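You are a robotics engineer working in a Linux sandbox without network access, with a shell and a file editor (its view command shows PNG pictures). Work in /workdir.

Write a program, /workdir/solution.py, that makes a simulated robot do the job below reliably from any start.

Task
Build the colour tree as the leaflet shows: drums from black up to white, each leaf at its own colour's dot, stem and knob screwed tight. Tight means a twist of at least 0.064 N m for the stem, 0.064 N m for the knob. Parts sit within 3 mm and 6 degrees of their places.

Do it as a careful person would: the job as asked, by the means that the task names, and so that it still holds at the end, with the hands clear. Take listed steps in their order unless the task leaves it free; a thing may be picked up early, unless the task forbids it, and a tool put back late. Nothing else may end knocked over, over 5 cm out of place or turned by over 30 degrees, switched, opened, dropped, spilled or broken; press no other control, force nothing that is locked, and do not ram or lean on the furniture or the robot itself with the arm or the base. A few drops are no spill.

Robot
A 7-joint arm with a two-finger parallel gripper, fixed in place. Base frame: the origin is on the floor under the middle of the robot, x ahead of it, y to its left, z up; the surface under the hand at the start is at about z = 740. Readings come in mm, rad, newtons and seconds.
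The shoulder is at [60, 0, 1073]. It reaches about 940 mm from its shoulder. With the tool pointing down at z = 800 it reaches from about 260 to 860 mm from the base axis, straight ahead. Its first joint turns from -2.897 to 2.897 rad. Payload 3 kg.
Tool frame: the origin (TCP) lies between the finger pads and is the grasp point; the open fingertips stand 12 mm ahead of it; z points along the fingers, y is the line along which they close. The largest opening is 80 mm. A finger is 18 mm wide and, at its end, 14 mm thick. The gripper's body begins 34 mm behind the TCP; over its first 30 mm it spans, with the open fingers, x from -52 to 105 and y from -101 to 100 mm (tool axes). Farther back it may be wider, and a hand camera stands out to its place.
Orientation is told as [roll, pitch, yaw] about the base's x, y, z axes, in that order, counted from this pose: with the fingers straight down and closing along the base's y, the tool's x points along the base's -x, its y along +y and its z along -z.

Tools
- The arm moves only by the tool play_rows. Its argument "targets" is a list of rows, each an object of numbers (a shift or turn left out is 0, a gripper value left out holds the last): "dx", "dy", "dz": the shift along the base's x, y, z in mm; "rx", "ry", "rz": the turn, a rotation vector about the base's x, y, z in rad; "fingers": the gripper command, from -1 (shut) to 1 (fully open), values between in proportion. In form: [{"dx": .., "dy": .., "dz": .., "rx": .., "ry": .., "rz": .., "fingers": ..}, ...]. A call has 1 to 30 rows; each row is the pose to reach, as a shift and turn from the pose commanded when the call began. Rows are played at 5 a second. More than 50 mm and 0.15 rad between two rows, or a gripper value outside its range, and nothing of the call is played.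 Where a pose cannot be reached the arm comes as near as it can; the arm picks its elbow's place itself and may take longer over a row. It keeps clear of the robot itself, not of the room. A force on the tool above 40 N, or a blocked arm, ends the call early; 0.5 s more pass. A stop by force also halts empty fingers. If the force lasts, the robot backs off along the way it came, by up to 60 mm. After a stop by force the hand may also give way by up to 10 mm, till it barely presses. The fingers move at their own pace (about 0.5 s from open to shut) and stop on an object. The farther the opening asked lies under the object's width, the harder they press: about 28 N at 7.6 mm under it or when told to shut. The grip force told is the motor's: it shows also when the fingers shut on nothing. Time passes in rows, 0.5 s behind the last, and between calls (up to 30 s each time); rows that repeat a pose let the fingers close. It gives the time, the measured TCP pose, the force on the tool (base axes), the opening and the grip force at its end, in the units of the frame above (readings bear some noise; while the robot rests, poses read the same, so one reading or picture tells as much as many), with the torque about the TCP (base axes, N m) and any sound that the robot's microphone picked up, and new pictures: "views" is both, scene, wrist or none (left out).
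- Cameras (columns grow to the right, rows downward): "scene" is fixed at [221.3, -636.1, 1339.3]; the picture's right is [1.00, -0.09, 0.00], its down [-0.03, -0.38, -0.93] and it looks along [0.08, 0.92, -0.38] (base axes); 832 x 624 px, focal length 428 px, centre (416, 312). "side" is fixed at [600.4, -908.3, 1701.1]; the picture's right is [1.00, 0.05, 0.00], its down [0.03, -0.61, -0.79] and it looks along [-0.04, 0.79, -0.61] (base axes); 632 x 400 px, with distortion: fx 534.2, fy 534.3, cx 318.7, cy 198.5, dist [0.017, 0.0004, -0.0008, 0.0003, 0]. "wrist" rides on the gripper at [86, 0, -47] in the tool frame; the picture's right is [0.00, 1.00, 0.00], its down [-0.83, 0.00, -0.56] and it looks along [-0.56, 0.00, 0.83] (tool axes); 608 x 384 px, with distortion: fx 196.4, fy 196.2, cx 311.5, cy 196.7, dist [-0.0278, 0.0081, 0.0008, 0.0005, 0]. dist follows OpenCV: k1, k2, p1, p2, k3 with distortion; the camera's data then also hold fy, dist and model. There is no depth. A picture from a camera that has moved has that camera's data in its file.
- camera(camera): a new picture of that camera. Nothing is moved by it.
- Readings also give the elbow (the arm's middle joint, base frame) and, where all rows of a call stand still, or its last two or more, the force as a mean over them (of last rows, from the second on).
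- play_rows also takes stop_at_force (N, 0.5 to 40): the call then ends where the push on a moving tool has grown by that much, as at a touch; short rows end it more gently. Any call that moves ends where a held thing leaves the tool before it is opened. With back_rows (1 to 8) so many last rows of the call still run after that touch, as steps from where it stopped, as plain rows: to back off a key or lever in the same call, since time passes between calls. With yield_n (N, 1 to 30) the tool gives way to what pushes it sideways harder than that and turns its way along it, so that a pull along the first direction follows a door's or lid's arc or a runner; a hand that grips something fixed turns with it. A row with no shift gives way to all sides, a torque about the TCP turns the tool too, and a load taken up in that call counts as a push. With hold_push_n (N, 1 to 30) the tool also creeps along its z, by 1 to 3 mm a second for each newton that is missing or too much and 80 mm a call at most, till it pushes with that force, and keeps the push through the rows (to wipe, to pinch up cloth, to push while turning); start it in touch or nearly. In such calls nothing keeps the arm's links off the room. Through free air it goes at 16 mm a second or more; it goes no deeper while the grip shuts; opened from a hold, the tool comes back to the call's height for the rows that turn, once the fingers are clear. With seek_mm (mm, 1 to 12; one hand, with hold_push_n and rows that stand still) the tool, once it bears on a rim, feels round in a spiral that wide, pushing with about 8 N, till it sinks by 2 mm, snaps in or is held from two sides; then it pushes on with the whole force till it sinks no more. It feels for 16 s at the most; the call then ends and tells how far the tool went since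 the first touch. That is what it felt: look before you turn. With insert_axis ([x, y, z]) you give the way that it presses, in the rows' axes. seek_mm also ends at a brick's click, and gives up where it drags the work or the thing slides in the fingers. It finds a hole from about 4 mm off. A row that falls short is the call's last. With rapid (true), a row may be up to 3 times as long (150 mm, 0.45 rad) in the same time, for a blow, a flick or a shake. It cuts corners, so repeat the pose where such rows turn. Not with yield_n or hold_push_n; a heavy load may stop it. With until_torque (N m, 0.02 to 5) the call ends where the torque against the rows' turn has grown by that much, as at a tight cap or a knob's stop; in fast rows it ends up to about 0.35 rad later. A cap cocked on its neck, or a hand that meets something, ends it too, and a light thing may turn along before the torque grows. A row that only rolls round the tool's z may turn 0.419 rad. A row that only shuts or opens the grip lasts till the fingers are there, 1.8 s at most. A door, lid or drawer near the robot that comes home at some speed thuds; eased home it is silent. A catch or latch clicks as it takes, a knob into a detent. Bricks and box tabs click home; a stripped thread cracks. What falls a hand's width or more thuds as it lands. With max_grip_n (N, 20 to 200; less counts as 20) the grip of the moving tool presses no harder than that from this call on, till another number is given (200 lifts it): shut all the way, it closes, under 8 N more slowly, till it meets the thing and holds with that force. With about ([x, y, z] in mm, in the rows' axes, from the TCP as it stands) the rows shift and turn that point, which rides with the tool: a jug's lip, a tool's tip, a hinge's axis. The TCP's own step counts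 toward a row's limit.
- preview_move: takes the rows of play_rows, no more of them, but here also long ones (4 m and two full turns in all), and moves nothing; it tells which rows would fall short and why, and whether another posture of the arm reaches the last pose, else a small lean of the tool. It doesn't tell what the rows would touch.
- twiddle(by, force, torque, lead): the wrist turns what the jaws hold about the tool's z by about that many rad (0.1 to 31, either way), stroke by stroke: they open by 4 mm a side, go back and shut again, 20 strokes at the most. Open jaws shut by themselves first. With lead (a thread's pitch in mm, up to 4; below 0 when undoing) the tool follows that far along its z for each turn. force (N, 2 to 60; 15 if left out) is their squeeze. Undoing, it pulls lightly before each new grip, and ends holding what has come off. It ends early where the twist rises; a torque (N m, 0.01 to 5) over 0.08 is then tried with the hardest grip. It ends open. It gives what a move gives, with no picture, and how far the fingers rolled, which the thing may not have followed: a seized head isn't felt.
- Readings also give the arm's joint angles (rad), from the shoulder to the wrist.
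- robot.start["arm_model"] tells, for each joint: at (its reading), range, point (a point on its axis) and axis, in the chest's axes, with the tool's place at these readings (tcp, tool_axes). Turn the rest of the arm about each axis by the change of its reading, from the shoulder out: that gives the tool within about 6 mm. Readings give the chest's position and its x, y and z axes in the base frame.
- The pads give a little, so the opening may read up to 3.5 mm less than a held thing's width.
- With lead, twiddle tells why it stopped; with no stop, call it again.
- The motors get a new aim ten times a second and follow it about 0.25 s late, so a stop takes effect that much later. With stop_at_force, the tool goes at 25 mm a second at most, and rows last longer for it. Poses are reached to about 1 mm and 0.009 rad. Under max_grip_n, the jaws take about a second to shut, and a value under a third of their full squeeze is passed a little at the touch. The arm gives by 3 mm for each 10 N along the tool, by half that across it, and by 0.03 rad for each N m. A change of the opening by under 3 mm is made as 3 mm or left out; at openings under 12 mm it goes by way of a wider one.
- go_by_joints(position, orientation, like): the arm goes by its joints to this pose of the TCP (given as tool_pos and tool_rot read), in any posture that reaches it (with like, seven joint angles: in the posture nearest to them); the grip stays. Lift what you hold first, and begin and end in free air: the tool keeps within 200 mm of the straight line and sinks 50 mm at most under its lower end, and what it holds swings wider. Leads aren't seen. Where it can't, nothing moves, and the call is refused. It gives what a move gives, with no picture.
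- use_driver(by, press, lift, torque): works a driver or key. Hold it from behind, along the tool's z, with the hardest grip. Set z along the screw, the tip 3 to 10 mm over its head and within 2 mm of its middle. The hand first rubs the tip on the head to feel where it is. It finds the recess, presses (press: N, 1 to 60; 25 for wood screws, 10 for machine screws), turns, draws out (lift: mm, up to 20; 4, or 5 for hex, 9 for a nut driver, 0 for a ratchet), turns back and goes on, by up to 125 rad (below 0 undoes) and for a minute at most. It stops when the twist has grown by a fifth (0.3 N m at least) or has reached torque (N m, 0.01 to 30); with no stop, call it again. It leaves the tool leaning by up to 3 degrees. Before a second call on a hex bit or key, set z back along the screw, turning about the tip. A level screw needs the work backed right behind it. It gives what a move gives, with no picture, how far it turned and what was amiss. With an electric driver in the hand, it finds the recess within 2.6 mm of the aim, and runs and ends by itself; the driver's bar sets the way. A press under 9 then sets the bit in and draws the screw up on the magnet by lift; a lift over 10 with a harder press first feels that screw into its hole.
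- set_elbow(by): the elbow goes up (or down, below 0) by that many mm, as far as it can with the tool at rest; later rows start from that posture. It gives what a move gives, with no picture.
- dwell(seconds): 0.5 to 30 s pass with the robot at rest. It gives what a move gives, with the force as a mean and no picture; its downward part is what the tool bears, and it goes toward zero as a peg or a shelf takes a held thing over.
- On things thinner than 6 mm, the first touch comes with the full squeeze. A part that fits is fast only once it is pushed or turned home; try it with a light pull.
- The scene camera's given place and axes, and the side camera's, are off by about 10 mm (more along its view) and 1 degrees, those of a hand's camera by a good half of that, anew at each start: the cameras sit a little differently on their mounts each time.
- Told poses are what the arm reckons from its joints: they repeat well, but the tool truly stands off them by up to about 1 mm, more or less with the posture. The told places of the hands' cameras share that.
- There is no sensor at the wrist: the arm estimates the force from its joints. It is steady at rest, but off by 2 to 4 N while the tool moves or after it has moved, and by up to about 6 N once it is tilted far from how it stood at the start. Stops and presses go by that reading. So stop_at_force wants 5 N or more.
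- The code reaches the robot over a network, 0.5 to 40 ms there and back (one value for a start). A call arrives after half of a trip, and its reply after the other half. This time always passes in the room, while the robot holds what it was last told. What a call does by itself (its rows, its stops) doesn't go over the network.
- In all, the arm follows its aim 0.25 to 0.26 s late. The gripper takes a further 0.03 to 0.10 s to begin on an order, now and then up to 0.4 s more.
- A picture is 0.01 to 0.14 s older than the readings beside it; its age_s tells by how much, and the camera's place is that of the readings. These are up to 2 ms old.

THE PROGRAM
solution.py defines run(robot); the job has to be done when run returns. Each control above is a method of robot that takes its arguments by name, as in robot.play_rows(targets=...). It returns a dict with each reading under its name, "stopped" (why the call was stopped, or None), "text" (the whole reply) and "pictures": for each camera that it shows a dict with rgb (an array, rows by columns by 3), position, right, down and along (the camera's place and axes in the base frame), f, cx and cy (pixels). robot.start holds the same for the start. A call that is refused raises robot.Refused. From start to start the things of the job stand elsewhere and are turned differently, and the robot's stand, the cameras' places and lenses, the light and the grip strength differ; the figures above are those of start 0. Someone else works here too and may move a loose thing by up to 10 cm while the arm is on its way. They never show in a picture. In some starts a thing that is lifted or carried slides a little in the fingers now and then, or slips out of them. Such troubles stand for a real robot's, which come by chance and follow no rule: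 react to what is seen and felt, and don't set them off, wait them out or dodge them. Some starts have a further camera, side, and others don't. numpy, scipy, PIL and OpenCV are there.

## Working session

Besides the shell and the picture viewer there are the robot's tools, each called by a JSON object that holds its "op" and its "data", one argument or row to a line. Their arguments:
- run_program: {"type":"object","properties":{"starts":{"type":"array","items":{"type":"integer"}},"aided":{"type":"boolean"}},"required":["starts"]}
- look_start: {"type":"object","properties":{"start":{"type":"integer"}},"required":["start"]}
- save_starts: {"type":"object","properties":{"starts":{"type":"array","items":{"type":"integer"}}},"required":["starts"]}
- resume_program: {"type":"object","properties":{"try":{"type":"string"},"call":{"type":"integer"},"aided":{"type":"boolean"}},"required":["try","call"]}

Start 0 reads:
time_s: 0.0
tool_pos: [422.9, 237.8, 1061.3]
tool_rot: [0.0, 0.0, 0.0]
ft_force: [0.0, 0.0, 0.0]
wrist_torque: [0.0, 0.0, 0.0]
opening: 80.2
grip_force: 0.0
joint angles: [0.548, -0.332, 0.03, 2.452, 0.012, 1.021, 0.571]
elbow: [38.0, -10.9, 1399.0]
chest position: [0.1, -0.0, 1072.9]
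chest axes: [[1.0, 0.0, 0.0], [0.0, 1.0, 0.0], [0.0, 0.0, 1.0]]
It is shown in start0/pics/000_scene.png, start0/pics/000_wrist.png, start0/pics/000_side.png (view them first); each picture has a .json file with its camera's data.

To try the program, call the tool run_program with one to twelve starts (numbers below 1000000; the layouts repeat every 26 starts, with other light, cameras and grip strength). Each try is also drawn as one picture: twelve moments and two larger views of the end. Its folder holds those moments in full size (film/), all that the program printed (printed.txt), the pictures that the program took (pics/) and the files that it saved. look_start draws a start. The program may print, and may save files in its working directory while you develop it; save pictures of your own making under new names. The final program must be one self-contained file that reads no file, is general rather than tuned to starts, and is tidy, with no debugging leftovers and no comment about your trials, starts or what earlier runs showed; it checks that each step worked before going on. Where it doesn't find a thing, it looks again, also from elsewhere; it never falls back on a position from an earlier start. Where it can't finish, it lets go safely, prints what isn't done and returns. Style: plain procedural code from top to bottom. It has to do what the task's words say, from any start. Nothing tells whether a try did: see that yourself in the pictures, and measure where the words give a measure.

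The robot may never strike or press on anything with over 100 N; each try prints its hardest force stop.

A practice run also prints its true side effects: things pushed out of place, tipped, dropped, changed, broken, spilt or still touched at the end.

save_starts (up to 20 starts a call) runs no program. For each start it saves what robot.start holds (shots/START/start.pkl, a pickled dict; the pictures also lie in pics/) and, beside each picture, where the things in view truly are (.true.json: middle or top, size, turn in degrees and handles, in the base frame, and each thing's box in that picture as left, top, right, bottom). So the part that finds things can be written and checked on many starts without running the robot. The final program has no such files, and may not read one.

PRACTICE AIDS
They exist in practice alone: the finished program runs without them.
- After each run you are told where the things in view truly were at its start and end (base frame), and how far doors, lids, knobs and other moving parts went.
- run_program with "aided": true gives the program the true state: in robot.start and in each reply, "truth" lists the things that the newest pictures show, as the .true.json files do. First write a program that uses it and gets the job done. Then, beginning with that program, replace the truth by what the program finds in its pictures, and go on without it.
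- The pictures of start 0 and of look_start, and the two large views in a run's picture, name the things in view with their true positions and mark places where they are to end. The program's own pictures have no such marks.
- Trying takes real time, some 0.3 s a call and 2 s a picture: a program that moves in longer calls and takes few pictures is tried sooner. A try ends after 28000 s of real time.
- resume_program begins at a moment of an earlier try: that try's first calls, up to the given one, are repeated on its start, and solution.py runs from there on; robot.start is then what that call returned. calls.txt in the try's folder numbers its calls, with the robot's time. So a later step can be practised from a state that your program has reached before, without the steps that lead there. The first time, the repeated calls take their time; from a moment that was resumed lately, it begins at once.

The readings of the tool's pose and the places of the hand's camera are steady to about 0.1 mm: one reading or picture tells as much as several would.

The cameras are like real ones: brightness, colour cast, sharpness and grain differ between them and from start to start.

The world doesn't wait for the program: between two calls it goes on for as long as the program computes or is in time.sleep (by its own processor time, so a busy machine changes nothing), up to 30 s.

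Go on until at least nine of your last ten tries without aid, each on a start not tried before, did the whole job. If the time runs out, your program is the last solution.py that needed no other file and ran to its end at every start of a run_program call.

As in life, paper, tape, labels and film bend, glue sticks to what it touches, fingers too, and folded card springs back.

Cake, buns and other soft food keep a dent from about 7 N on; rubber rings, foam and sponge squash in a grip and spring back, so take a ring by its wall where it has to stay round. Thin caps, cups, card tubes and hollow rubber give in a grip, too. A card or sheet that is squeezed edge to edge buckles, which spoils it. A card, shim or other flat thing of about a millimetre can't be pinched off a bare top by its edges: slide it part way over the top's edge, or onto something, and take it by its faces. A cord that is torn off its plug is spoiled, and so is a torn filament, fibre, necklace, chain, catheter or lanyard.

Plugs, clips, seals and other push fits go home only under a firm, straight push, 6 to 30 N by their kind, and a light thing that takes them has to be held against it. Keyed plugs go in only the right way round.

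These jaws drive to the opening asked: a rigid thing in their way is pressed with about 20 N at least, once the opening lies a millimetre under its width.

```bash
cd /workdir; ls -laR . | head -50; cat start0/pics/*.json; nproc; free -g; python3 -V; pip list 2>/dev/null
```

```text
.:
total 16
drwxr-xr-x  4 agent agent 4096 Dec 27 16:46 .
drwxr-xr-x 22 root  root  4096 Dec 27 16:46 ..
drwxr-xr-x  2 agent agent 4096 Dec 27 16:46 pics
drwxr-xr-x  3 agent agent 4096 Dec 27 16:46 start0

./pics:
total 8
drwxr-xr-x 2 agent agent 4096 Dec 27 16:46 .
drwxr-xr-x 4 agent agent 4096 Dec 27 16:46 ..

./start0:
total 12
drwxr-xr-x 3 agent agent 4096 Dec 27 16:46 .
drwxr-xr-x 4 agent agent 4096 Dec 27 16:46 ..
drwxr-xr-x 2 agent agent 4096 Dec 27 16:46 pics

./start0/pics:
total 1516
drwxr-xr-x 2 agent agent   4096 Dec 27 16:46 .
drwxr-xr-x 3 agent agent   4096 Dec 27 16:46 ..
-rw-r--r-- 1 agent agent    197 Jan  1  1970 000_scene.json
-rw-r--r-- 1 agent agent 847760 Jan  1  1970 000_scene.png
-rw-r--r-- 1 agent agent    272 Jan  1  1970 000_side.json
-rw-r--r-- 1 agent agent 384541 Jan  1  1970 000_side.png
-rw-r--r-- 1 agent agent    268 Jan  1  1970 000_wrist.json
-rw-r--r-- 1 agent agent 296885 Jan  1  1970 000_wrist.png
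{"position": [221.3, -636.1, 1339.3], "right": [0.9958, -0.0916, 0.0], "down": [-0.0348, -0.3779, -0.9252], "along": [0.0848, 0.9213, -0.3794], "f": 427.7, "cx": 416.0, "cy": 312.0, "age_s": 0.084}{"position": [600.4, -908.3, 1701.1], "right": [0.9989, 0.0461, 0.0], "down": [0.0283, -0.6139, -0.7889], "along": [-0.0363, 0.788, -0.6145], "f": 534.2, "cx": 318.7, "cy": 198.5, "fy": 534.3, "dist": [0.017, 0.0004, -0.0008, 0.0003, 0], "model": "radial", "age_s": 0.078}{"position": [336.8, 236.2, 1108.0], "right": [0.0, 1.0, 0.0002], "down": [0.8276, -0.0001, 0.5615], "along": [0.5615, 0.0001, -0.8276], "f": 196.4, "cx": 311.5, "cy": 196.7, "fy": 196.2, "dist": [-0.0278, 0.0081, 0.0008, 0.0005, 0], "model": "radial", "age_s": 0.086}2
               total        used        free      shared  buff/cache   available
Mem:               3           0           3           0           0           3
Swap:              0           0           0
Python 3.13.15
```

View /workdir/start0/pics/000_scene.png

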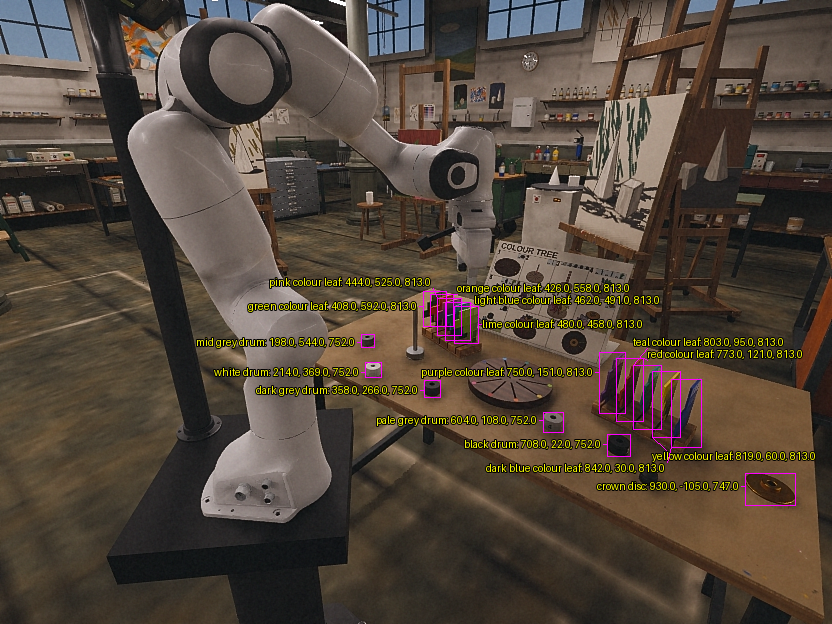

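View /workdir/start0/pics/000_wrist.png

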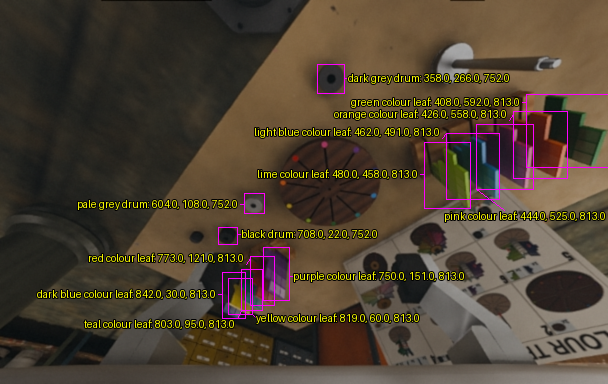

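View /workdir/start0/pics/000_side.png

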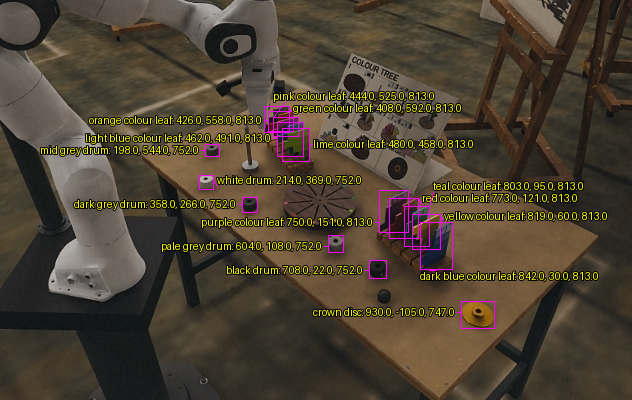

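{"op": "save_starts", "data": {
  "starts": [0,1,2,3,4,5,6,7,8,9,10,11,12]
}}

```text
shots/0: start.pkl, pics/000_scene.true.json, pics/000_wrist.true.json, pics/000_side.true.json
shots/1: start.pkl, pics/000_scene.true.json, pics/000_wrist.true.json, pics/000_side.true.json
shots/2: start.pkl, pics/000_scene.true.json, pics/000_wrist.true.json, pics/000_side.true.json
shots/3: start.pkl, pics/000_scene.true.json, pics/000_wrist.true.json, pics/000_side.true.json
shots/4: start.pkl, pics/000_scene.true.json, pics/000_wrist.true.json, pics/000_side.true.json
shots/5: start.pkl, pics/000_scene.true.json, pics/000_wrist.true.json, pics/000_side.true.json
shots/6: start.pkl, pics/000_scene.true.json, pics/000_wrist.true.json, pics/000_side.true.json
shots/7: start.pkl, pics/000_scene.true.json, pics/000_wrist.true.json, pics/000_side.true.json
shots/8: start.pkl, pics/000_scene.true.json, pics/000_wrist.true.json, pics/000_side.true.json
shots/9: start.pkl, pics/000_scene.true.json, pics/000_wrist.true.json, pics/000_side.true.json
shots/10: start.pkl, pics/000_scene.true.json, pics/000_wrist.true.json, pics/000_side.true.json
shots/11: start.pkl, pics/000_scene.true.json, pics/000_wrist.true.json, pics/000_side.true.json
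shots/12: start.pkl, pics/000_scene.true.json, pics/000_wrist.true.json, pics/000_side.true.json
```

```bash
cd /workdir; ls -R shots | head -40; cat shots/0/pics/*scene*.true.json; python3 -c "
import pickle
d=pickle.load(open('shots/0/start.pkl','rb'))
for k,v in d.items():
    if k!='pictures': print(k,v)
import cv2,scipy,numpy,PIL
print(cv2.__version__,scipy.__version__,numpy.__version__,PIL.__version__)
"; python3 -c "import matplotlib"; python3 -c "import mujoco"; python3 -c "import numba"; python3 -c "import sklearn"; which gcc
```

```text
shots:
0
1
10
11
12
2
3
4
5
6
7
8
9

shots/0:
pics
start.pkl

shots/0/pics:
000_scene.json
000_scene.png
000_scene.true.json
000_side.json
000_side.png
000_side.true.json
000_wrist.json
000_wrist.png
000_wrist.true.json

shots/1:
pics
start.pkl

shots/1/pics:
000_scene.json
000_scene.png
000_scene.true.json
000_side.json
000_side.png
{"time_s": 0.0, "things": [{"name": "red colour leaf", "centre": [773.0, 121.0, 813.0], "size": [85.0, 4.0, 133.0], "yaw": -143.0, "tilt": 0, "foot_top_z": [746.0, 879.0], "box": [616, 358, 643, 421]}, {"name": "orange colour leaf", "centre": [426.0, 558.0, 813.0], "size": [85.0, 4.0, 133.0], "yaw": -152.0, "tilt": 0, "foot_top_z": [746.0, 879.0], "box": [430, 294, 453, 326]}, {"name": "yellow colour leaf", "centre": [819.0, 60.0, 813.0], "size": [85.0, 4.0, 133.0], "yaw": -143.0, "tilt": 0, "foot_top_z": [746.0, 879.0], "box": [652, 371, 680, 437]}, {"name": "lime colour leaf", "centre": [480.0, 458.0, 813.0], "size": [85.0, 4.0, 133.0], "yaw": -152.0, "tilt": 0, "foot_top_z": [746.0, 879.0], "box": [454, 306, 478, 343]}, {"name": "green colour leaf", "centre": [408.0, 592.0, 813.0], "size": [85.0, 4.0, 133.0], "yaw": -152.0, "tilt": 0, "foot_top_z": [746.0, 879.0], "box": [423, 291, 446, 326]},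 {"name": "teal colour leaf", "centre": [803.0, 95.0, 813.0], "size": [68.0, 4.0, 133.0], "yaw": -143.0, "tilt": 0, "foot_top_z": [746.0, 879.0], "box": [633, 365, 661, 429]}, {"name": "light blue colour leaf", "centre": [462.0, 491.0, 813.0], "size": [85.0, 4.0, 133.0], "yaw": -152.0, "tilt": 0, "foot_top_z": [746.0, 879.0], "box": [445, 302, 470, 340]}, {"name": "dark blue colour leaf", "centre": [842.0, 30.0, 813.0], "size": [85.0, 4.0, 133.0], "yaw": -143.0, "tilt": 0, "foot_top_z": [746.0, 879.0], "box": [671, 379, 701, 447]}, {"name": "purple colour leaf", "centre": [750.0, 151.0, 813.0], "size": [85.0, 4.0, 133.0], "yaw": -143.0, "tilt": 0, "foot_top_z": [746.0, 879.0], "box": [599, 352, 625, 413]}, {"name": "pink colour leaf", "centre": [444.0, 525.0, 813.0], "size": [85.0, 4.0, 133.0], "yaw": -152.0, "tilt": 0, "foot_top_z": [746.0, 879.0], "box": [437, 298, 461, 335]}, {"name": "black drum", "centre": [708.0, 22.0, 752.0], "size": [40.0, 38.0, 24.0], "yaw": 30.0, "tilt": 0, "foot_top_z": [740.0, 764.0], "box": [607, 434, 630, 456]}, {"name": "dark grey drum", "centre": [358.0, 266.0, 752.0], "size": [40.0, 38.0, 24.0], "yaw": 98.0, "tilt": 0, "foot_top_z": [740.0, 764.0], "box": [424, 380, 440, 397]}, {"name": "mid grey drum", "centre": [198.0, 544.0, 752.0], "size": [40.0, 38.0, 24.0], "yaw": 73.0, "tilt": 0, "foot_top_z": [740.0, 764.0], "box": [361, 334, 374, 347]}, {"name": "pale grey drum", "centre": [604.0, 108.0, 752.0], "size": [40.0, 38.0, 24.0], "yaw": -38.0, "tilt": 0, "foot_top_z": [740.0, 764.0], "box": [543, 412, 563, 432]}, {"name": "white drum", "centre": [214.0, 369.0, 752.0], "size": [40.0, 38.0, 24.0], "yaw": -86.0, "tilt": 0, "foot_top_z": [740.0, 764.0], "box": [365, 362, 381, 377]}, {"name": "crown disc", "centre": [930.0, -105.0, 747.0],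 "size": [72.0, 68.0, 14.0], "yaw": 153.0, "tilt": 0, "foot_top_z": [740.0, 754.0], "box": [745, 473, 795, 505]}]}stopped None
text time_s: 0.0
tool_pos: [422.9, 237.8, 1061.3]
tool_rot: [0.0, 0.0, 0.0]
ft_force: [0.0, 0.0, 0.0]
wrist_torque: [0.0, 0.0, 0.0]
opening: 80.2
grip_force: 0.0
joint angles: [0.548, -0.332, 0.03, 2.452, 0.012, 1.021, 0.571]
elbow: [38.0, -10.9, 1399.0]
chest position: [0.1, -0.0, 1072.9]
chest axes: [[1.0, 0.0, 0.0], [0.0, 1.0, 0.0], [0.0, 0.0, 1.0]]
time_s 0.0
tool_pos [422.9, 237.8, 1061.3]
tool_rot [0.0, 0.0, 0.0]
ft_force [0.0, 0.0, 0.0]
wrist_torque [0.0, 0.0, 0.0]
opening 80.2
grip_force 0.0
joint angles [0.548, -0.332, 0.03, 2.452, 0.012, 1.021, 0.571]
elbow [38.0, -10.9, 1399.0]
chest position [0.1, -0.0, 1072.9]
chest axes [[1.0, 0.0, 0.0], [0.0, 1.0, 0.0], [0.0, 0.0, 1.0]]
arm_model {'at': [0.54803, -0.33126, 0.03037, 2.45201, 0.01169, 1.02032, 0.57072], 'range': [[-2.86234, 2.86234], [-1.72788, 1.72788], [-2.86234, 2.86234], [0.10472, 3.03687], [-2.86234, 2.86234], [-0.57596, 3.12414], [-3.64774, 2.07694]], 'point': [[60.0, 0.0, 0.0], [60.0, 0.0, 0.0], [-27.7, -53.5, 298.8], [37.5, -10.8, 325.6], [348.8, 190.2, 195.2], [348.8, 190.2, 195.2], [422.9, 237.7, 88.3]], 'axis': [[0.0, 0.0, 1.0], [-0.521, 0.8535, 0.0], [-0.2776, -0.1695, 0.9456], [-0.5453, 0.8382, -0.0099], [0.7174, 0.4606, -0.5227], [-0.5402, 0.8415, 0.0001], [0.0003, 0.0003, -1.0]], 'slides': [False, False, False, False, False, False, False], 'tcp': [422.9, 237.8, -11.7], 'tool_axes': [[-1.0, 0.0, -0.0003], [0.0, 1.0, 0.0003], [0.0003, 0.0003, -1.0]]}
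4.12.0 1.16.1 2.3.5 12.3.0Traceback (most recent call last):
  File "<string>", line 1, in <module>
    import matplotlib
ModuleNotFoundError: No module named 'matplotlib'
Traceback (most recent call last):
  File "<string>", line 1, in <module>
    import numba
ModuleNotFoundError: No module named 'numba'
Traceback (most recent call last):
  File "<string>", line 1, in <module>
    import sklearn
ModuleNotFoundError: No module named 'sklearn'
which: no gcc in (/usr/local/sbin:/usr/local/bin:/usr/sbin:/usr/bin:/sbin:/bin)
```

{"op": "save_starts", "data": {
  "starts": [13,14,15,16,17,18,19,20,21,22,23,24,25]
}}

```text
shots/13: start.pkl, pics/000_scene.true.json, pics/000_wrist.true.json, pics/000_side.true.json
shots/14: start.pkl, pics/000_scene.true.json, pics/000_wrist.true.json, pics/000_side.true.json
shots/15: start.pkl, pics/000_scene.true.json, pics/000_wrist.true.json, pics/000_side.true.json
shots/16: start.pkl, pics/000_scene.true.json, pics/000_wrist.true.json, pics/000_side.true.json
shots/17: start.pkl, pics/000_scene.true.json, pics/000_wrist.true.json, pics/000_side.true.json
shots/18: start.pkl, pics/000_scene.true.json, pics/000_wrist.true.json, pics/000_side.true.json
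shots/19: start.pkl, pics/000_scene.true.json, pics/000_wrist.true.json, pics/000_side.true.json
shots/20: start.pkl, pics/000_scene.true.json, pics/000_wrist.true.json, pics/000_side.true.json
shots/21: start.pkl, pics/000_scene.true.json, pics/000_wrist.true.json, pics/000_side.true.json
shots/22: start.pkl, pics/000_scene.true.json, pics/000_wrist.true.json, pics/000_side.true.json
shots/23: start.pkl, pics/000_scene.true.json, pics/000_wrist.true.json, pics/000_side.true.json
shots/24: start.pkl, pics/000_scene.true.json, pics/000_wrist.true.json, pics/000_side.true.json
shots/25: start.pkl, pics/000_scene.true.json, pics/000_wrist.true.json, pics/000_side.true.json
```

```bash
cd /workdir; python3 -c "
import pickle,json,glob
import numpy as np
for s in range(26):
    d=pickle.load(open(f'shots/{s}/start.pkl','rb'))
    print(s,d['tool_pos'],d['tool_rot'],d['chest position'],list(d['pictures']), d['pictures']['scene']['position'],d['pictures']['scene']['f'], d['pictures']['scene']['rgb'].shape,d['pictures']['wrist']['f'])
    T={}
    for f in glob.glob(f'shots/{s}/pics/*.true.json'):
        for t in json.load(open(f))['things']: T[t['name']]=t
    print('   ',[(k.replace(' colour leaf',''),[int(x) for x in v['centre']],int(v['yaw'])) for k,v in T.items()])
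print({k:(v if k!='rgb' else 0) for k,v in d['pictures']['wrist'].items()})
"
```

```text
0 [422.9, 237.8, 1061.3] [0.0, 0.0, 0.0] [0.1, -0.0, 1072.9] ['scene', 'wrist', 'side'] [ 221.3 -636.1 1339.3] 427.7 (624, 832, 3) 196.4
    [('red', [773, 121, 813], -143), ('orange', [426, 558, 813], -152), ('yellow', [819, 60, 813], -143), ('lime', [480, 458, 813], -152), ('green', [408, 592, 813], -152), ('teal', [803, 95, 813], -143), ('light blue', [462, 491, 813], -152), ('dark blue', [842, 30, 813], -143), ('purple', [750, 151, 813], -143), ('pink', [444, 525, 813], -152), ('black drum', [708, 22, 752], 30), ('dark grey drum', [358, 266, 752], 98), ('mid grey drum', [198, 544, 752], 73), ('pale grey drum', [604, 108, 752], -38), ('white drum', [214, 369, 752], -86), ('crown disc', [930, -105, 747], 153)]
1 [104.9, 383.8, 1056.1] [0.0, 0.0, 0.0] [-0.1, -0.1, 1072.9] ['scene', 'wrist', 'side'] [ 222.  -638.9 1494.9] 380.6 (624, 832, 3) 196.4
    [('red', [751, 128, 813], -120), ('orange', [463, 595, 813], -137), ('yellow', [816, 90, 813], -120), ('lime', [541, 512, 813], -137), ('green', [437, 623, 813], -137), ('teal', [788, 116, 813], -120), ('light blue', [515, 539, 813], -137), ('dark blue', [849, 70, 813], -120), ('purple', [718, 147, 813], -120), ('pink', [489, 567, 813], -137), ('black drum', [670, 61, 752], -51), ('dark grey drum', [416, 413, 752], -11), ('mid grey drum', [295, 448, 752], 116), ('pale grey drum', [589, 16, 752], 132), ('white drum', [308, 307, 752], -84), ('crown disc', [500, 154, 747], 136)]
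2 [143.2, 509.7, 1027.3] [0.0, 0.0, 0.0] [-0.1, -0.1, 1073.1] ['scene', 'wrist', 'side'] [ 400.2 -487.7 1336.3] 352.1 (624, 832, 3) 196.4
    [('red', [716, 222, 813], -150), ('orange', [262, 461, 813], -133), ('yellow', [754, 156, 813], -150), ('lime', [346, 383, 813], -133), ('green', [234, 487, 813], -133), ('teal', [742, 193, 813], -150), ('light blue', [318, 409, 813], -133), ('dark blue', [773, 123, 813], -150), ('purple', [697, 254, 813], -150), ('pink', [290, 435, 813], -133), ('black drum', [511, 37, 752], -38), ('dark grey drum', [321, 177, 752], 140), ('mid grey drum', [117, 377, 752], -70), ('pale grey drum', [631, 122, 752], -35), ('white drum', [236, 348, 752], -178), ('crown disc', [798, -126, 747], 60)]
3 [326.4, 359.1, 1089.1] [0.0, 0.004, -0.002] [0.2, 0.1, 1073.1] ['scene', 'wrist', 'side'] [ 401.8  495.4 1324.6] 300.1 (624, 832, 3) 196.4
    [('red', [738, 218, 813], -168), ('orange', [325, 528, 813], -145), ('yellow', [754, 143, 813], -168), ('lime', [390, 434, 813], -145), ('green', [303, 559, 813], -145), ('teal', [754, 182, 813], -168), ('light blue', [368, 465, 813], -145), ('dark blue', [761, 106, 813], -168), ('purple', [731, 255, 813], -168), ('pink', [347, 496, 813], -145), ('black drum', [680, 56, 752], 91), ('dark grey drum', [360, 264, 752], -29), ('mid grey drum', [132, 454, 752], 118), ('pale grey drum', [549, 35, 752], -178), ('white drum', [296, 375, 752], -100), ('crown disc', [782, -124, 747], 23)]
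4 [201.5, 505.8, 1006.6] [0.0, 0.0, 0.0] [-0.1, 0.2, 1072.9] ['scene', 'wrist', 'side'] [ 224.1 -487.  1338.6] 376.6 (624, 832, 3) 196.4
    [('red', [703, 142, 813], -118), ('orange', [355, 472, 813], -141), ('yellow', [770, 107, 813], -117), ('lime', [427, 384, 813], -141), ('green', [331, 502, 813], -141), ('teal', [741, 132, 813], -118), ('light blue', [403, 413, 813], -141), ('dark blue', [804, 89, 813], -118), ('purple', [669, 159, 813], -118), ('pink', [379, 443, 813], -141), ('black drum', [550, -26, 752], -173), ('dark grey drum', [290, 326, 752], -131), ('mid grey drum', [225, 350, 752], -33), ('pale grey drum', [474, 28, 752], -138), ('white drum', [317, 178, 752], 76), ('crown disc', [681, -156, 747], -158)]
5 [342.0, 430.4, 1042.7] [0.0, 0.0, 0.0] [0.0, -0.0, 1073.1] ['scene', 'wrist', 'side'] [ 229.5 -487.1 1331.2] 374.3 (624, 832, 3) 196.4
    [('red', [731, 231, 813], -162), ('orange', [407, 591, 813], -160), ('yellow', [754, 159, 813], -162), ('lime', [447, 484, 813], -160), ('green', [394, 626, 813], -160), ('teal', [750, 197, 813], -162), ('light blue', [434, 520, 813], -160), ('dark blue', [765, 122, 813], -162), ('purple', [719, 267, 813], -162), ('pink', [421, 555, 813], -160), ('black drum', [626, 60, 752], 68), ('dark grey drum', [394, 257, 752], -56), ('mid grey drum', [185, 457, 752], -148), ('pale grey drum', [489, 159, 752], -176), ('white drum', [316, 384, 752], -127), ('crown disc', [705, -39, 747], 4)]
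6 [346.2, 366.8, 1082.2] [-0.002, 0.0, 0.0] [0.3, -0.0, 1072.9] ['scene', 'wrist', 'side'] [ 220.3 -488.2 1335.6] 332.7 (624, 832, 3) 196.4
    [('red', [750, 237, 813], -123), ('orange', [406, 584, 813], -141), ('yellow', [814, 196, 813], -123), ('lime', [477, 495, 813], -141), ('green', [382, 613, 813], -141), ('teal', [787, 223, 813], -123), ('light blue', [454, 524, 813], -141), ('dark blue', [846, 175, 813], -123), ('purple', [718, 258, 813], -123), ('pink', [430, 554, 813], -141), ('black drum', [624, 142, 752], 66), ('dark grey drum', [255, 422, 752], 113), ('mid grey drum', [163, 502, 752], -40), ('pale grey drum', [471, 196, 752], -37), ('white drum', [283, 493, 752], 105), ('crown disc', [727, 95, 747], 176)]
7 [445.4, 166.4, 1069.1] [0.0, 0.0, 0.0] [0.0, -0.0, 1073.1] ['scene', 'wrist', 'side'] [ 224.2 -487.3 1337.9] 393.7 (624, 832, 3) 196.4
    [('red', [786, 225, 813], -138), ('orange', [438, 682, 813], -148), ('yellow', [836, 168, 813], -138), ('lime', [498, 585, 813], -148), ('green', [418, 714, 813], -148), ('teal', [817, 202, 813], -138), ('light blue', [478, 618, 813], -148), ('dark blue', [862, 140, 813], -138), ('purple', [761, 254, 813], -138), ('pink', [458, 650, 813], -148), ('black drum', [644, 101, 752], 104), ('dark grey drum', [407, 312, 752], -163), ('mid grey drum', [214, 617, 752], -115), ('pale grey drum', [689, 195, 752], 3), ('white drum', [388, 515, 752], -13), ('crown disc', [760, 70, 747], -162)]
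8 [483.6, 263.7, 1022.1] [0.0, -0.002, 0.0] [-0.0, -0.0, 1072.9] ['scene', 'wrist', 'side'] [  57.6 -488.1 1499.6] 404.6 (624, 832, 3) 196.4
    [('red', [830, 170, 813], -150), ('orange', [482, 554, 813], -132), ('yellow', [868, 105, 813], -150), ('lime', [567, 477, 813], -132), ('green', [454, 579, 813], -132), ('teal', [857, 142, 813], -150), ('light blue', [539, 503, 813], -132), ('dark blue', [887, 72, 813], -150), ('purple', [811, 203, 813], -150), ('pink', [511, 528, 813], -132), ('black drum', [731, 68, 752], 55), ('dark grey drum', [440, 300, 752], 58), ('mid grey drum', [480, 371, 752], 108), ('pale grey drum', [604, 133, 752], 170), ('white drum', [380, 465, 752], -73), ('crown disc', [801, -60, 747], -159)]
9 [209.8, 347.1, 1037.6] [0.0, 0.0, 0.0] [-0.1, 0.2, 1072.8] ['scene', 'wrist', 'side'] [ 404.7 -487.8 1337.5] 400.1 (624, 832, 3) 196.4
    [('red', [796, 224, 813], -114), ('orange', [474, 605, 813], -106), ('yellow', [866, 193, 813], -114), ('lime', [583, 573, 813], -106), ('green', [437, 616, 813], -106), ('teal', [834, 216, 813], -114), ('light blue', [547, 584, 813], -106), ('dark blue', [900, 177, 813], -114), ('purple', [762, 240, 813], -114), ('pink', [510, 594, 813], -106), ('black drum', [638, 112, 752], -136), ('dark grey drum', [463, 455, 752], -98), ('mid grey drum', [349, 442, 752], -98), ('pale grey drum', [535, 141, 752], -173), ('white drum', [426, 331, 752], -80), ('crown disc', [726, 13, 747], -20)]
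10 [539.5, 71.4, 1003.3] [0.0, 0.0, -0.003] [0.0, -0.1, 1073.0] ['scene', 'wrist', 'side'] [  52.6 -639.1 1494.8] 324.6 (624, 832, 3) 196.4
    [('red', [670, 143, 813], -152), ('orange', [326, 532, 813], -149), ('yellow', [706, 76, 813], -152), ('lime', [386, 435, 813], -149), ('green', [307, 565, 813], -149), ('teal', [695, 113, 813], -152), ('light blue', [366, 468, 813], -149), ('dark blue', [724, 42, 813], -152), ('purple', [652, 176, 813], -152), ('pink', [346, 500, 813], -149), ('black drum', [531, -28, 752], 43), ('dark grey drum', [300, 234, 752], -101), ('mid grey drum', [237, 397, 752], 48), ('pale grey drum', [462, 16, 752], 70), ('white drum', [320, 326, 752], -103), ('crown disc', [859, 30, 747], -64)]
11 [487.7, 251.7, 990.2] [0.0, 0.0, -0.002] [-0.1, -0.1, 1072.9] ['scene', 'wrist', 'side'] [ 224.3 -636.3 1340.3] 417.2 (624, 832, 3) 196.4
    [('red', [749, 168, 813], -147), ('orange', [382, 585, 813], -140), ('yellow', [790, 104, 813], -147), ('lime', [456, 498, 813], -140), ('green', [358, 613, 813], -140), ('teal', [777, 141, 813], -147), ('light blue', [432, 527, 813], -140), ('dark blue', [811, 72, 813], -147), ('purple', [728, 200, 813], -147), ('pink', [407, 556, 813], -140), ('black drum', [588, -44, 752], 8), ('dark grey drum', [364, 201, 752], -2), ('mid grey drum', [143, 477, 752], -32), ('pale grey drum', [483, 148, 752], 129), ('white drum', [273, 419, 752], 86), ('crown disc', [569, 88, 747], 37)]
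12 [391.2, 400.0, 991.2] [0.0, 0.0, -0.002] [-0.1, -0.1, 1073.0] ['scene', 'wrist', 'side'] [ 229.6 -487.5 1490.6] 421.8 (624, 832, 3) 196.4
    [('red', [658, 238, 813], -106), ('orange', [314, 546, 813], -126), ('yellow', [731, 217, 813], -106), ('lime', [406, 480, 813], -126), ('green', [283, 568, 813], -126), ('teal', [697, 236, 813], -106), ('light blue', [376, 502, 813], -126), ('dark blue', [768, 207, 813], -106), ('purple', [622, 248, 813], -106), ('pink', [345, 524, 813], -126), ('black drum', [443, 123, 752], 119), ('dark grey drum', [303, 273, 752], -58), ('mid grey drum', [123, 542, 752], 126), ('pale grey drum', [546, 144, 752], -149), ('white drum', [215, 407, 752], 39), ('crown disc', [660, 48, 747], -8)]
13 [439.0, 207.0, 1049.5] [0.0, 0.0, 0.001] [-0.1, 0.0, 1073.0] ['scene', 'wrist', 'side'] [ 227.5 -642.4 1494.3] 354.3 (624, 832, 3) 196.4
    [('red', [612, 340, 813], -123), ('orange', [235, 713, 813], -126), ('yellow', [676, 298, 813], -123), ('lime', [328, 646, 813], -126), ('green', [204, 735, 813], -126), ('teal', [649, 326, 813], -123), ('light blue', [297, 668, 813], -126), ('dark blue', [708, 277, 813], -123), ('purple', [581, 361, 813], -123), ('pink', [266, 691, 813], -126), ('black drum', [464, 180, 752], -25), ('dark grey drum', [207, 387, 752], 102), ('mid grey drum', [111, 694, 752], 12), ('pale grey drum', [464, 284, 752], -180), ('white drum', [115, 474, 752], 101), ('crown disc', [536, 110, 747], -123)]
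14 [432.2, -52.8, 1023.6] [0.0, 0.0, 0.0] [-0.1, 0.0, 1073.1] ['scene', 'wrist', 'side'] [ 221.5 -639.4 1334.4] 404.3 (624, 832, 3) 196.4
    [('red', [765, 102, 813], -166), ('orange', [316, 432, 813], -108), ('yellow', [783, 28, 813], -166), ('lime', [424, 396, 813], -108), ('green', [280, 444, 813], -108), ('teal', [782, 67, 813], -166), ('light blue', [388, 408, 813], -108), ('dark blue', [792, -9, 813], -166), ('purple', [756, 139, 813], -166), ('pink', [352, 420, 813], -108), ('black drum', [565, -49, 752], 136), ('dark grey drum', [335, 257, 752], -37), ('mid grey drum', [162, 424, 752], 113), ('pale grey drum', [607, 46, 752], 142), ('white drum', [252, 314, 752], 23), ('crown disc', [675, -135, 747], 82)]
15 [392.5, 283.0, 1038.5] [0.0, 0.0, 0.0] [0.2, -0.2, 1072.9] ['scene', 'wrist', 'side'] [ 225.6 -637.6 1338.5] 399.0 (624, 832, 3) 196.4
    [('red', [789, 166, 813], -150), ('orange', [406, 519, 813], -142), ('yellow', [827, 100, 813], -150), ('lime', [477, 430, 813], -142), ('green', [383, 549, 813], -142), ('teal', [816, 137, 813], -150), ('light blue', [453, 460, 813], -142), ('dark blue', [846, 67, 813], -150), ('purple', [770, 198, 813], -150), ('pink', [430, 490, 813], -142), ('black drum', [631, -23, 752], 20), ('dark grey drum', [382, 318, 752], 127), ('mid grey drum', [315, 448, 752], -139), ('pale grey drum', [425, 153, 752], -11), ('white drum', [291, 324, 752], 72), ('crown disc', [716, -168, 747], 21)]
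16 [490.3, 246.8, 1035.3] [-0.002, 0.002, 0.0] [-0.1, 0.2, 1072.9] ['scene', 'wrist', 'side'] [ 397.4 -637.3 1337.2] 339.8 (624, 832, 3) 196.4
    [('red', [624, 195, 813], -131), ('orange', [328, 628, 813], -140), ('yellow', [682, 145, 813], -131), ('lime', [401, 541, 813], -140), ('green', [303, 657, 813], -140), ('teal', [659, 176, 813], -131), ('light blue', [377, 570, 813], -140), ('dark blue', [711, 120, 813], -131), ('purple', [595, 219, 813], -131), ('pink', [352, 599, 813], -140), ('black drum', [542, 107, 752], 50), ('dark grey drum', [239, 328, 752], -173), ('mid grey drum', [251, 422, 752], -176), ('pale grey drum', [480, 80, 752], 137), ('white drum', [151, 415, 752], 78), ('crown disc', [382, 188, 747], -157)]
17 [464.9, -36.7, 1016.1] [0.0, 0.002, 0.0] [0.1, -0.0, 1073.1] ['scene', 'wrist', 'side'] [  54.8 -641.3 1493.6] 405.2 (624, 832, 3) 196.4
    [('red', [809, 52, 813], -105), ('orange', [410, 376, 813], -139), ('yellow', [882, 32, 813], -105), ('lime', [485, 291, 813], -139), ('green', [385, 405, 813], -139), ('teal', [848, 50, 813], -105), ('light blue', [460, 319, 813], -139), ('dark blue', [919, 22, 813], -105), ('purple', [772, 62, 813], -105), ('pink', [435, 348, 813], -139), ('black drum', [621, -144, 752], 5), ('dark grey drum', [410, 132, 752], -177), ('mid grey drum', [215, 408, 752], 110), ('pale grey drum', [558, -35, 752], 66), ('white drum', [371, 220, 752], -102), ('crown disc', [690, -35, 747], 126)]
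18 [435.6, 81.4, 1052.4] [0.0, 0.0, 0.0] [0.1, -0.2, 1073.1] ['scene', 'wrist', 'side'] [  55.1 -637.9 1337.6] 394.0 (624, 832, 3) 196.4
    [('red', [734, 78, 813], -141), ('orange', [451, 506, 813], -139), ('yellow', [782, 20, 813], -141), ('lime', [526, 420, 813], -139), ('green', [426, 534, 813], -139), ('teal', [765, 54, 813], -141), ('light blue', [501, 449, 813], -139), ('dark blue', [807, -10, 813], -141), ('purple', [710, 108, 813], -141), ('pink', [476, 477, 813], -139), ('black drum', [634, -22, 752], -178), ('dark grey drum', [437, 184, 752], 38), ('mid grey drum', [352, 388, 752], -153), ('pale grey drum', [557, 20, 752], 19), ('white drum', [426, 331, 752], -78), ('crown disc', [719, -106, 747], 27)]
19 [96.9, 489.2, 1048.0] [0.002, 0.0, -0.002] [-0.1, 0.0, 1073.1] ['scene', 'wrist', 'side'] [ 399.2 -639.2 1494.4] 375.6 (624, 832, 3) 196.4
    [('red', [810, 177, 813], -96), ('orange', [467, 566, 813], -120), ('yellow', [885, 170, 813], -95), ('lime', [565, 508, 813], -120), ('green', [434, 585, 813], -120), ('teal', [848, 182, 813], -96), ('light blue', [532, 528, 813], -120), ('dark blue', [923, 166, 813], -96), ('purple', [772, 181, 813], -96), ('pink', [499, 547, 813], -120), ('black drum', [770, -3, 752], -149), ('dark grey drum', [386, 285, 752], 155), ('mid grey drum', [356, 424, 752], 19), ('pale grey drum', [686, 103, 752], -172), ('white drum', [472, 347, 752], 62), ('crown disc', [873, -16, 747], -143)]
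20 [382.4, 298.7, 1027.4] [0.0, 0.0, 0.0] [0.0, -0.0, 1073.0] ['scene', 'wrist', 'side'] [  59.4 -641.  1497.4] 365.7 (624, 832, 3) 196.4
    [('red', [833, 143, 813], -126), ('orange', [485, 470, 813], -167), ('yellow', [894, 98, 813], -126), ('lime', [511, 359, 813], -167), ('green', [477, 507, 813], -167), ('teal', [869, 127, 813], -126), ('light blue', [502, 396, 813], -167), ('dark blue', [925, 76, 813], -126), ('purple', [802, 165, 813], -126), ('pink', [494, 433, 813], -167), ('black drum', [720, 24, 752], -7), ('dark grey drum', [515, 82, 752], 115), ('mid grey drum', [342, 374, 752], 33), ('pale grey drum', [611, 4, 752], 62), ('white drum', [457, 269, 752], -97), ('crown disc', [829, -80, 747], -147)]
21 [469.0, 124.2, 1037.4] [0.0, 0.0, 0.0] [0.1, 0.1, 1073.1] ['scene', 'wrist', 'side'] [ 222.5 -486.4 1498.8] 370.5 (624, 832, 3) 196.4
    [('red', [703, 232, 813], -102), ('orange', [385, 607, 813], -100), ('yellow', [777, 216, 813], -102), ('lime', [497, 587, 813], -100), ('green', [348, 614, 813], -100), ('teal', [742, 232, 813], -102), ('light blue', [460, 594, 813], -100), ('dark blue', [815, 208, 813], -102), ('purple', [666, 240, 813], -102), ('pink', [423, 600, 813], -100), ('black drum', [605, 42, 752], -111), ('dark grey drum', [267, 487, 752], -6), ('mid grey drum', [166, 534, 752], -28), ('pale grey drum', [514, 172, 752], 9), ('white drum', [296, 414, 752], 137), ('crown disc', [926, 100, 747], 123)]
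22 [398.7, 125.3, 1044.7] [0.0, 0.0, 0.0] [-0.1, 0.2, 1073.0] ['scene', 'wrist', 'side'] [ 228.8 -642.  1335.7] 336.8 (624, 832, 3) 196.4
    [('red', [674, 231, 813], -106), ('orange', [329, 562, 813], -141), ('yellow', [747, 209, 813], -106), ('lime', [400, 473, 813], -141), ('green', [306, 591, 813], -141), ('teal', [713, 228, 813], -106), ('light blue', [377, 502, 813], -141), ('dark blue', [784, 198, 813], -106), ('purple', [638, 241, 813], -106), ('pink', [353, 532, 813], -141), ('black drum', [622, 54, 752], 26), ('dark grey drum', [313, 440, 752], -41), ('mid grey drum', [248, 412, 752], 32), ('pale grey drum', [527, 181, 752], -149), ('white drum', [172, 446, 752], -72), ('crown disc', [743, -65, 747], -164)]
23 [126.9, 460.6, 1075.4] [0.0, 0.0, 0.0] [-0.0, -0.2, 1073.0] ['scene', 'wrist', 'side'] [ 227.7 -487.9 1340.2] 366.5 (624, 832, 3) 196.4
    [('red', [800, 225, 813], -115), ('orange', [422, 583, 813], -119), ('yellow', [869, 193, 813], -115), ('lime', [521, 527, 813], -119), ('green', [389, 602, 813], -119), ('teal', [838, 217, 813], -115), ('light blue', [488, 546, 813], -119), ('dark blue', [903, 177, 813], -115), ('purple', [765, 241, 813], -115), ('pink', [455, 565, 813], -119), ('black drum', [696, 23, 752], -147), ('dark grey drum', [380, 265, 752], 45), ('mid grey drum', [329, 422, 752], -158), ('pale grey drum', [622, 85, 752], 81), ('white drum', [252, 456, 752], 40), ('crown disc', [755, -47, 747], 15)]
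24 [489.7, -122.0, 1027.1] [0.0, 0.0, 0.0] [-0.0, -0.1, 1072.9] ['scene', 'wrist', 'side'] [  60.6  498.6 1494.3] 339.3 (624, 832, 3) 196.4
    [('red', [831, 118, 813], -117), ('orange', [505, 492, 813], -135), ('yellow', [898, 84, 813], -117), ('lime', [586, 411, 813], -135), ('green', [478, 519, 813], -135), ('teal', [868, 109, 813], -117), ('light blue', [559, 438, 813], -135), ('dark blue', [932, 66, 813], -117), ('purple', [797, 136, 813], -117), ('pink', [532, 465, 813], -135), ('black drum', [629, 42, 752], 69), ('dark grey drum', [427, 253, 752], 5), ('mid grey drum', [274, 357, 752], -97), ('pale grey drum', [713, 5, 752], 85), ('white drum', [418, 356, 752], 60), ('crown disc', [875, -130, 747], 146)]
25 [402.1, -51.7, 1045.7] [0.0, 0.0, 0.002] [0.0, -0.2, 1072.9] ['scene', 'wrist', 'side'] [ 226.5  490.9 1335. ] 401.0 (624, 832, 3) 196.4
    [('red', [665, -335, 813], -171), ('orange', [609, 140, 813], 150), ('yellow', [677, -410, 813], -171), ('lime', [552, 42, 813], 150), ('green', [628, 173, 813], 150), ('teal', [680, -371, 813], -171), ('light blue', [571, 75, 813], 150), ('dark blue', [684, -447, 813], -171), ('purple', [659, -297, 813], -171), ('pink', [590, 108, 813], 150), ('black drum', [500, -389, 752], -153), ('dark grey drum', [412, -9, 752], -174), ('mid grey drum', [474, 270, 752], 4), ('pale grey drum', [569, -305, 752], -40), ('white drum', [414, 114, 752], 108), ('crown disc', [416, -374, 747], 92)]
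{'position': array([ 317.7,  -51.7, 1092.4]), 'right': array([-0.0014,  1.    ,  0.0012]), 'down': array([8.266e-01, 6.000e-04, 5.627e-01]), 'along': array([ 0.5627,  0.0018, -0.8266]), 'f': 196.4, 'cx': 311.5, 'cy': 196.7, 'fy': 196.2, 'dist': array([-0.0278,  0.0081,  0.0008,  0.0005,  0.    ]), 'model': 'radial', 'age_s': 0.127, 'rgb': 0}
```

View /workdir/shots/0/pics/000_scene.png

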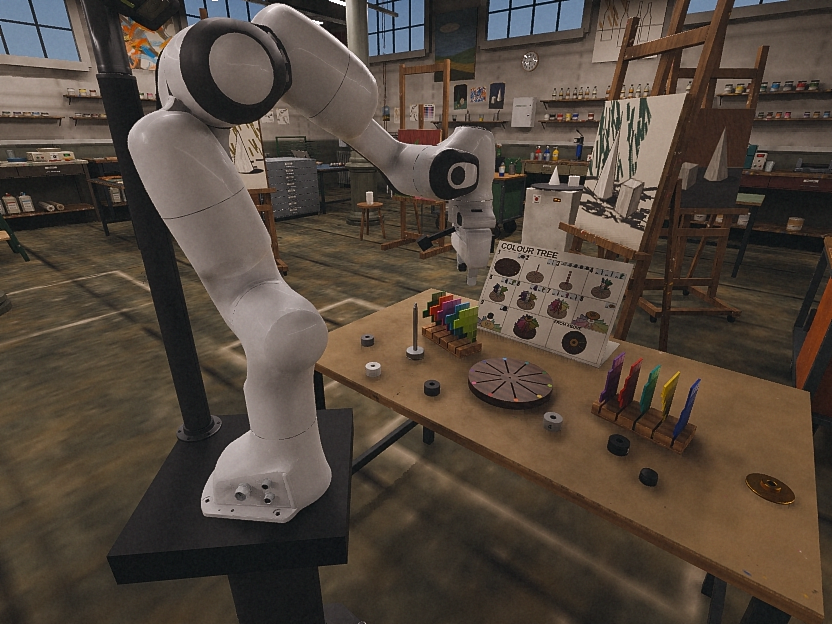

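```bash
cd /workdir; mkdir -p v; python3 -c "
from PIL import Image
im=Image.open('shots/0/pics/000_scene.png').crop((340,220,820,520)).resize((1440,900),Image.LANCZOS); im.save('v/a.png')
W=Image.new('RGB',(608*3,384*4))
for i in range(12):
    W.paste(Image.open(f'shots/{i}/pics/000_wrist.png'),(608*(i%3),384*(i//3)))
W.save('v/b.png')
"
```

```text
(no output)
```

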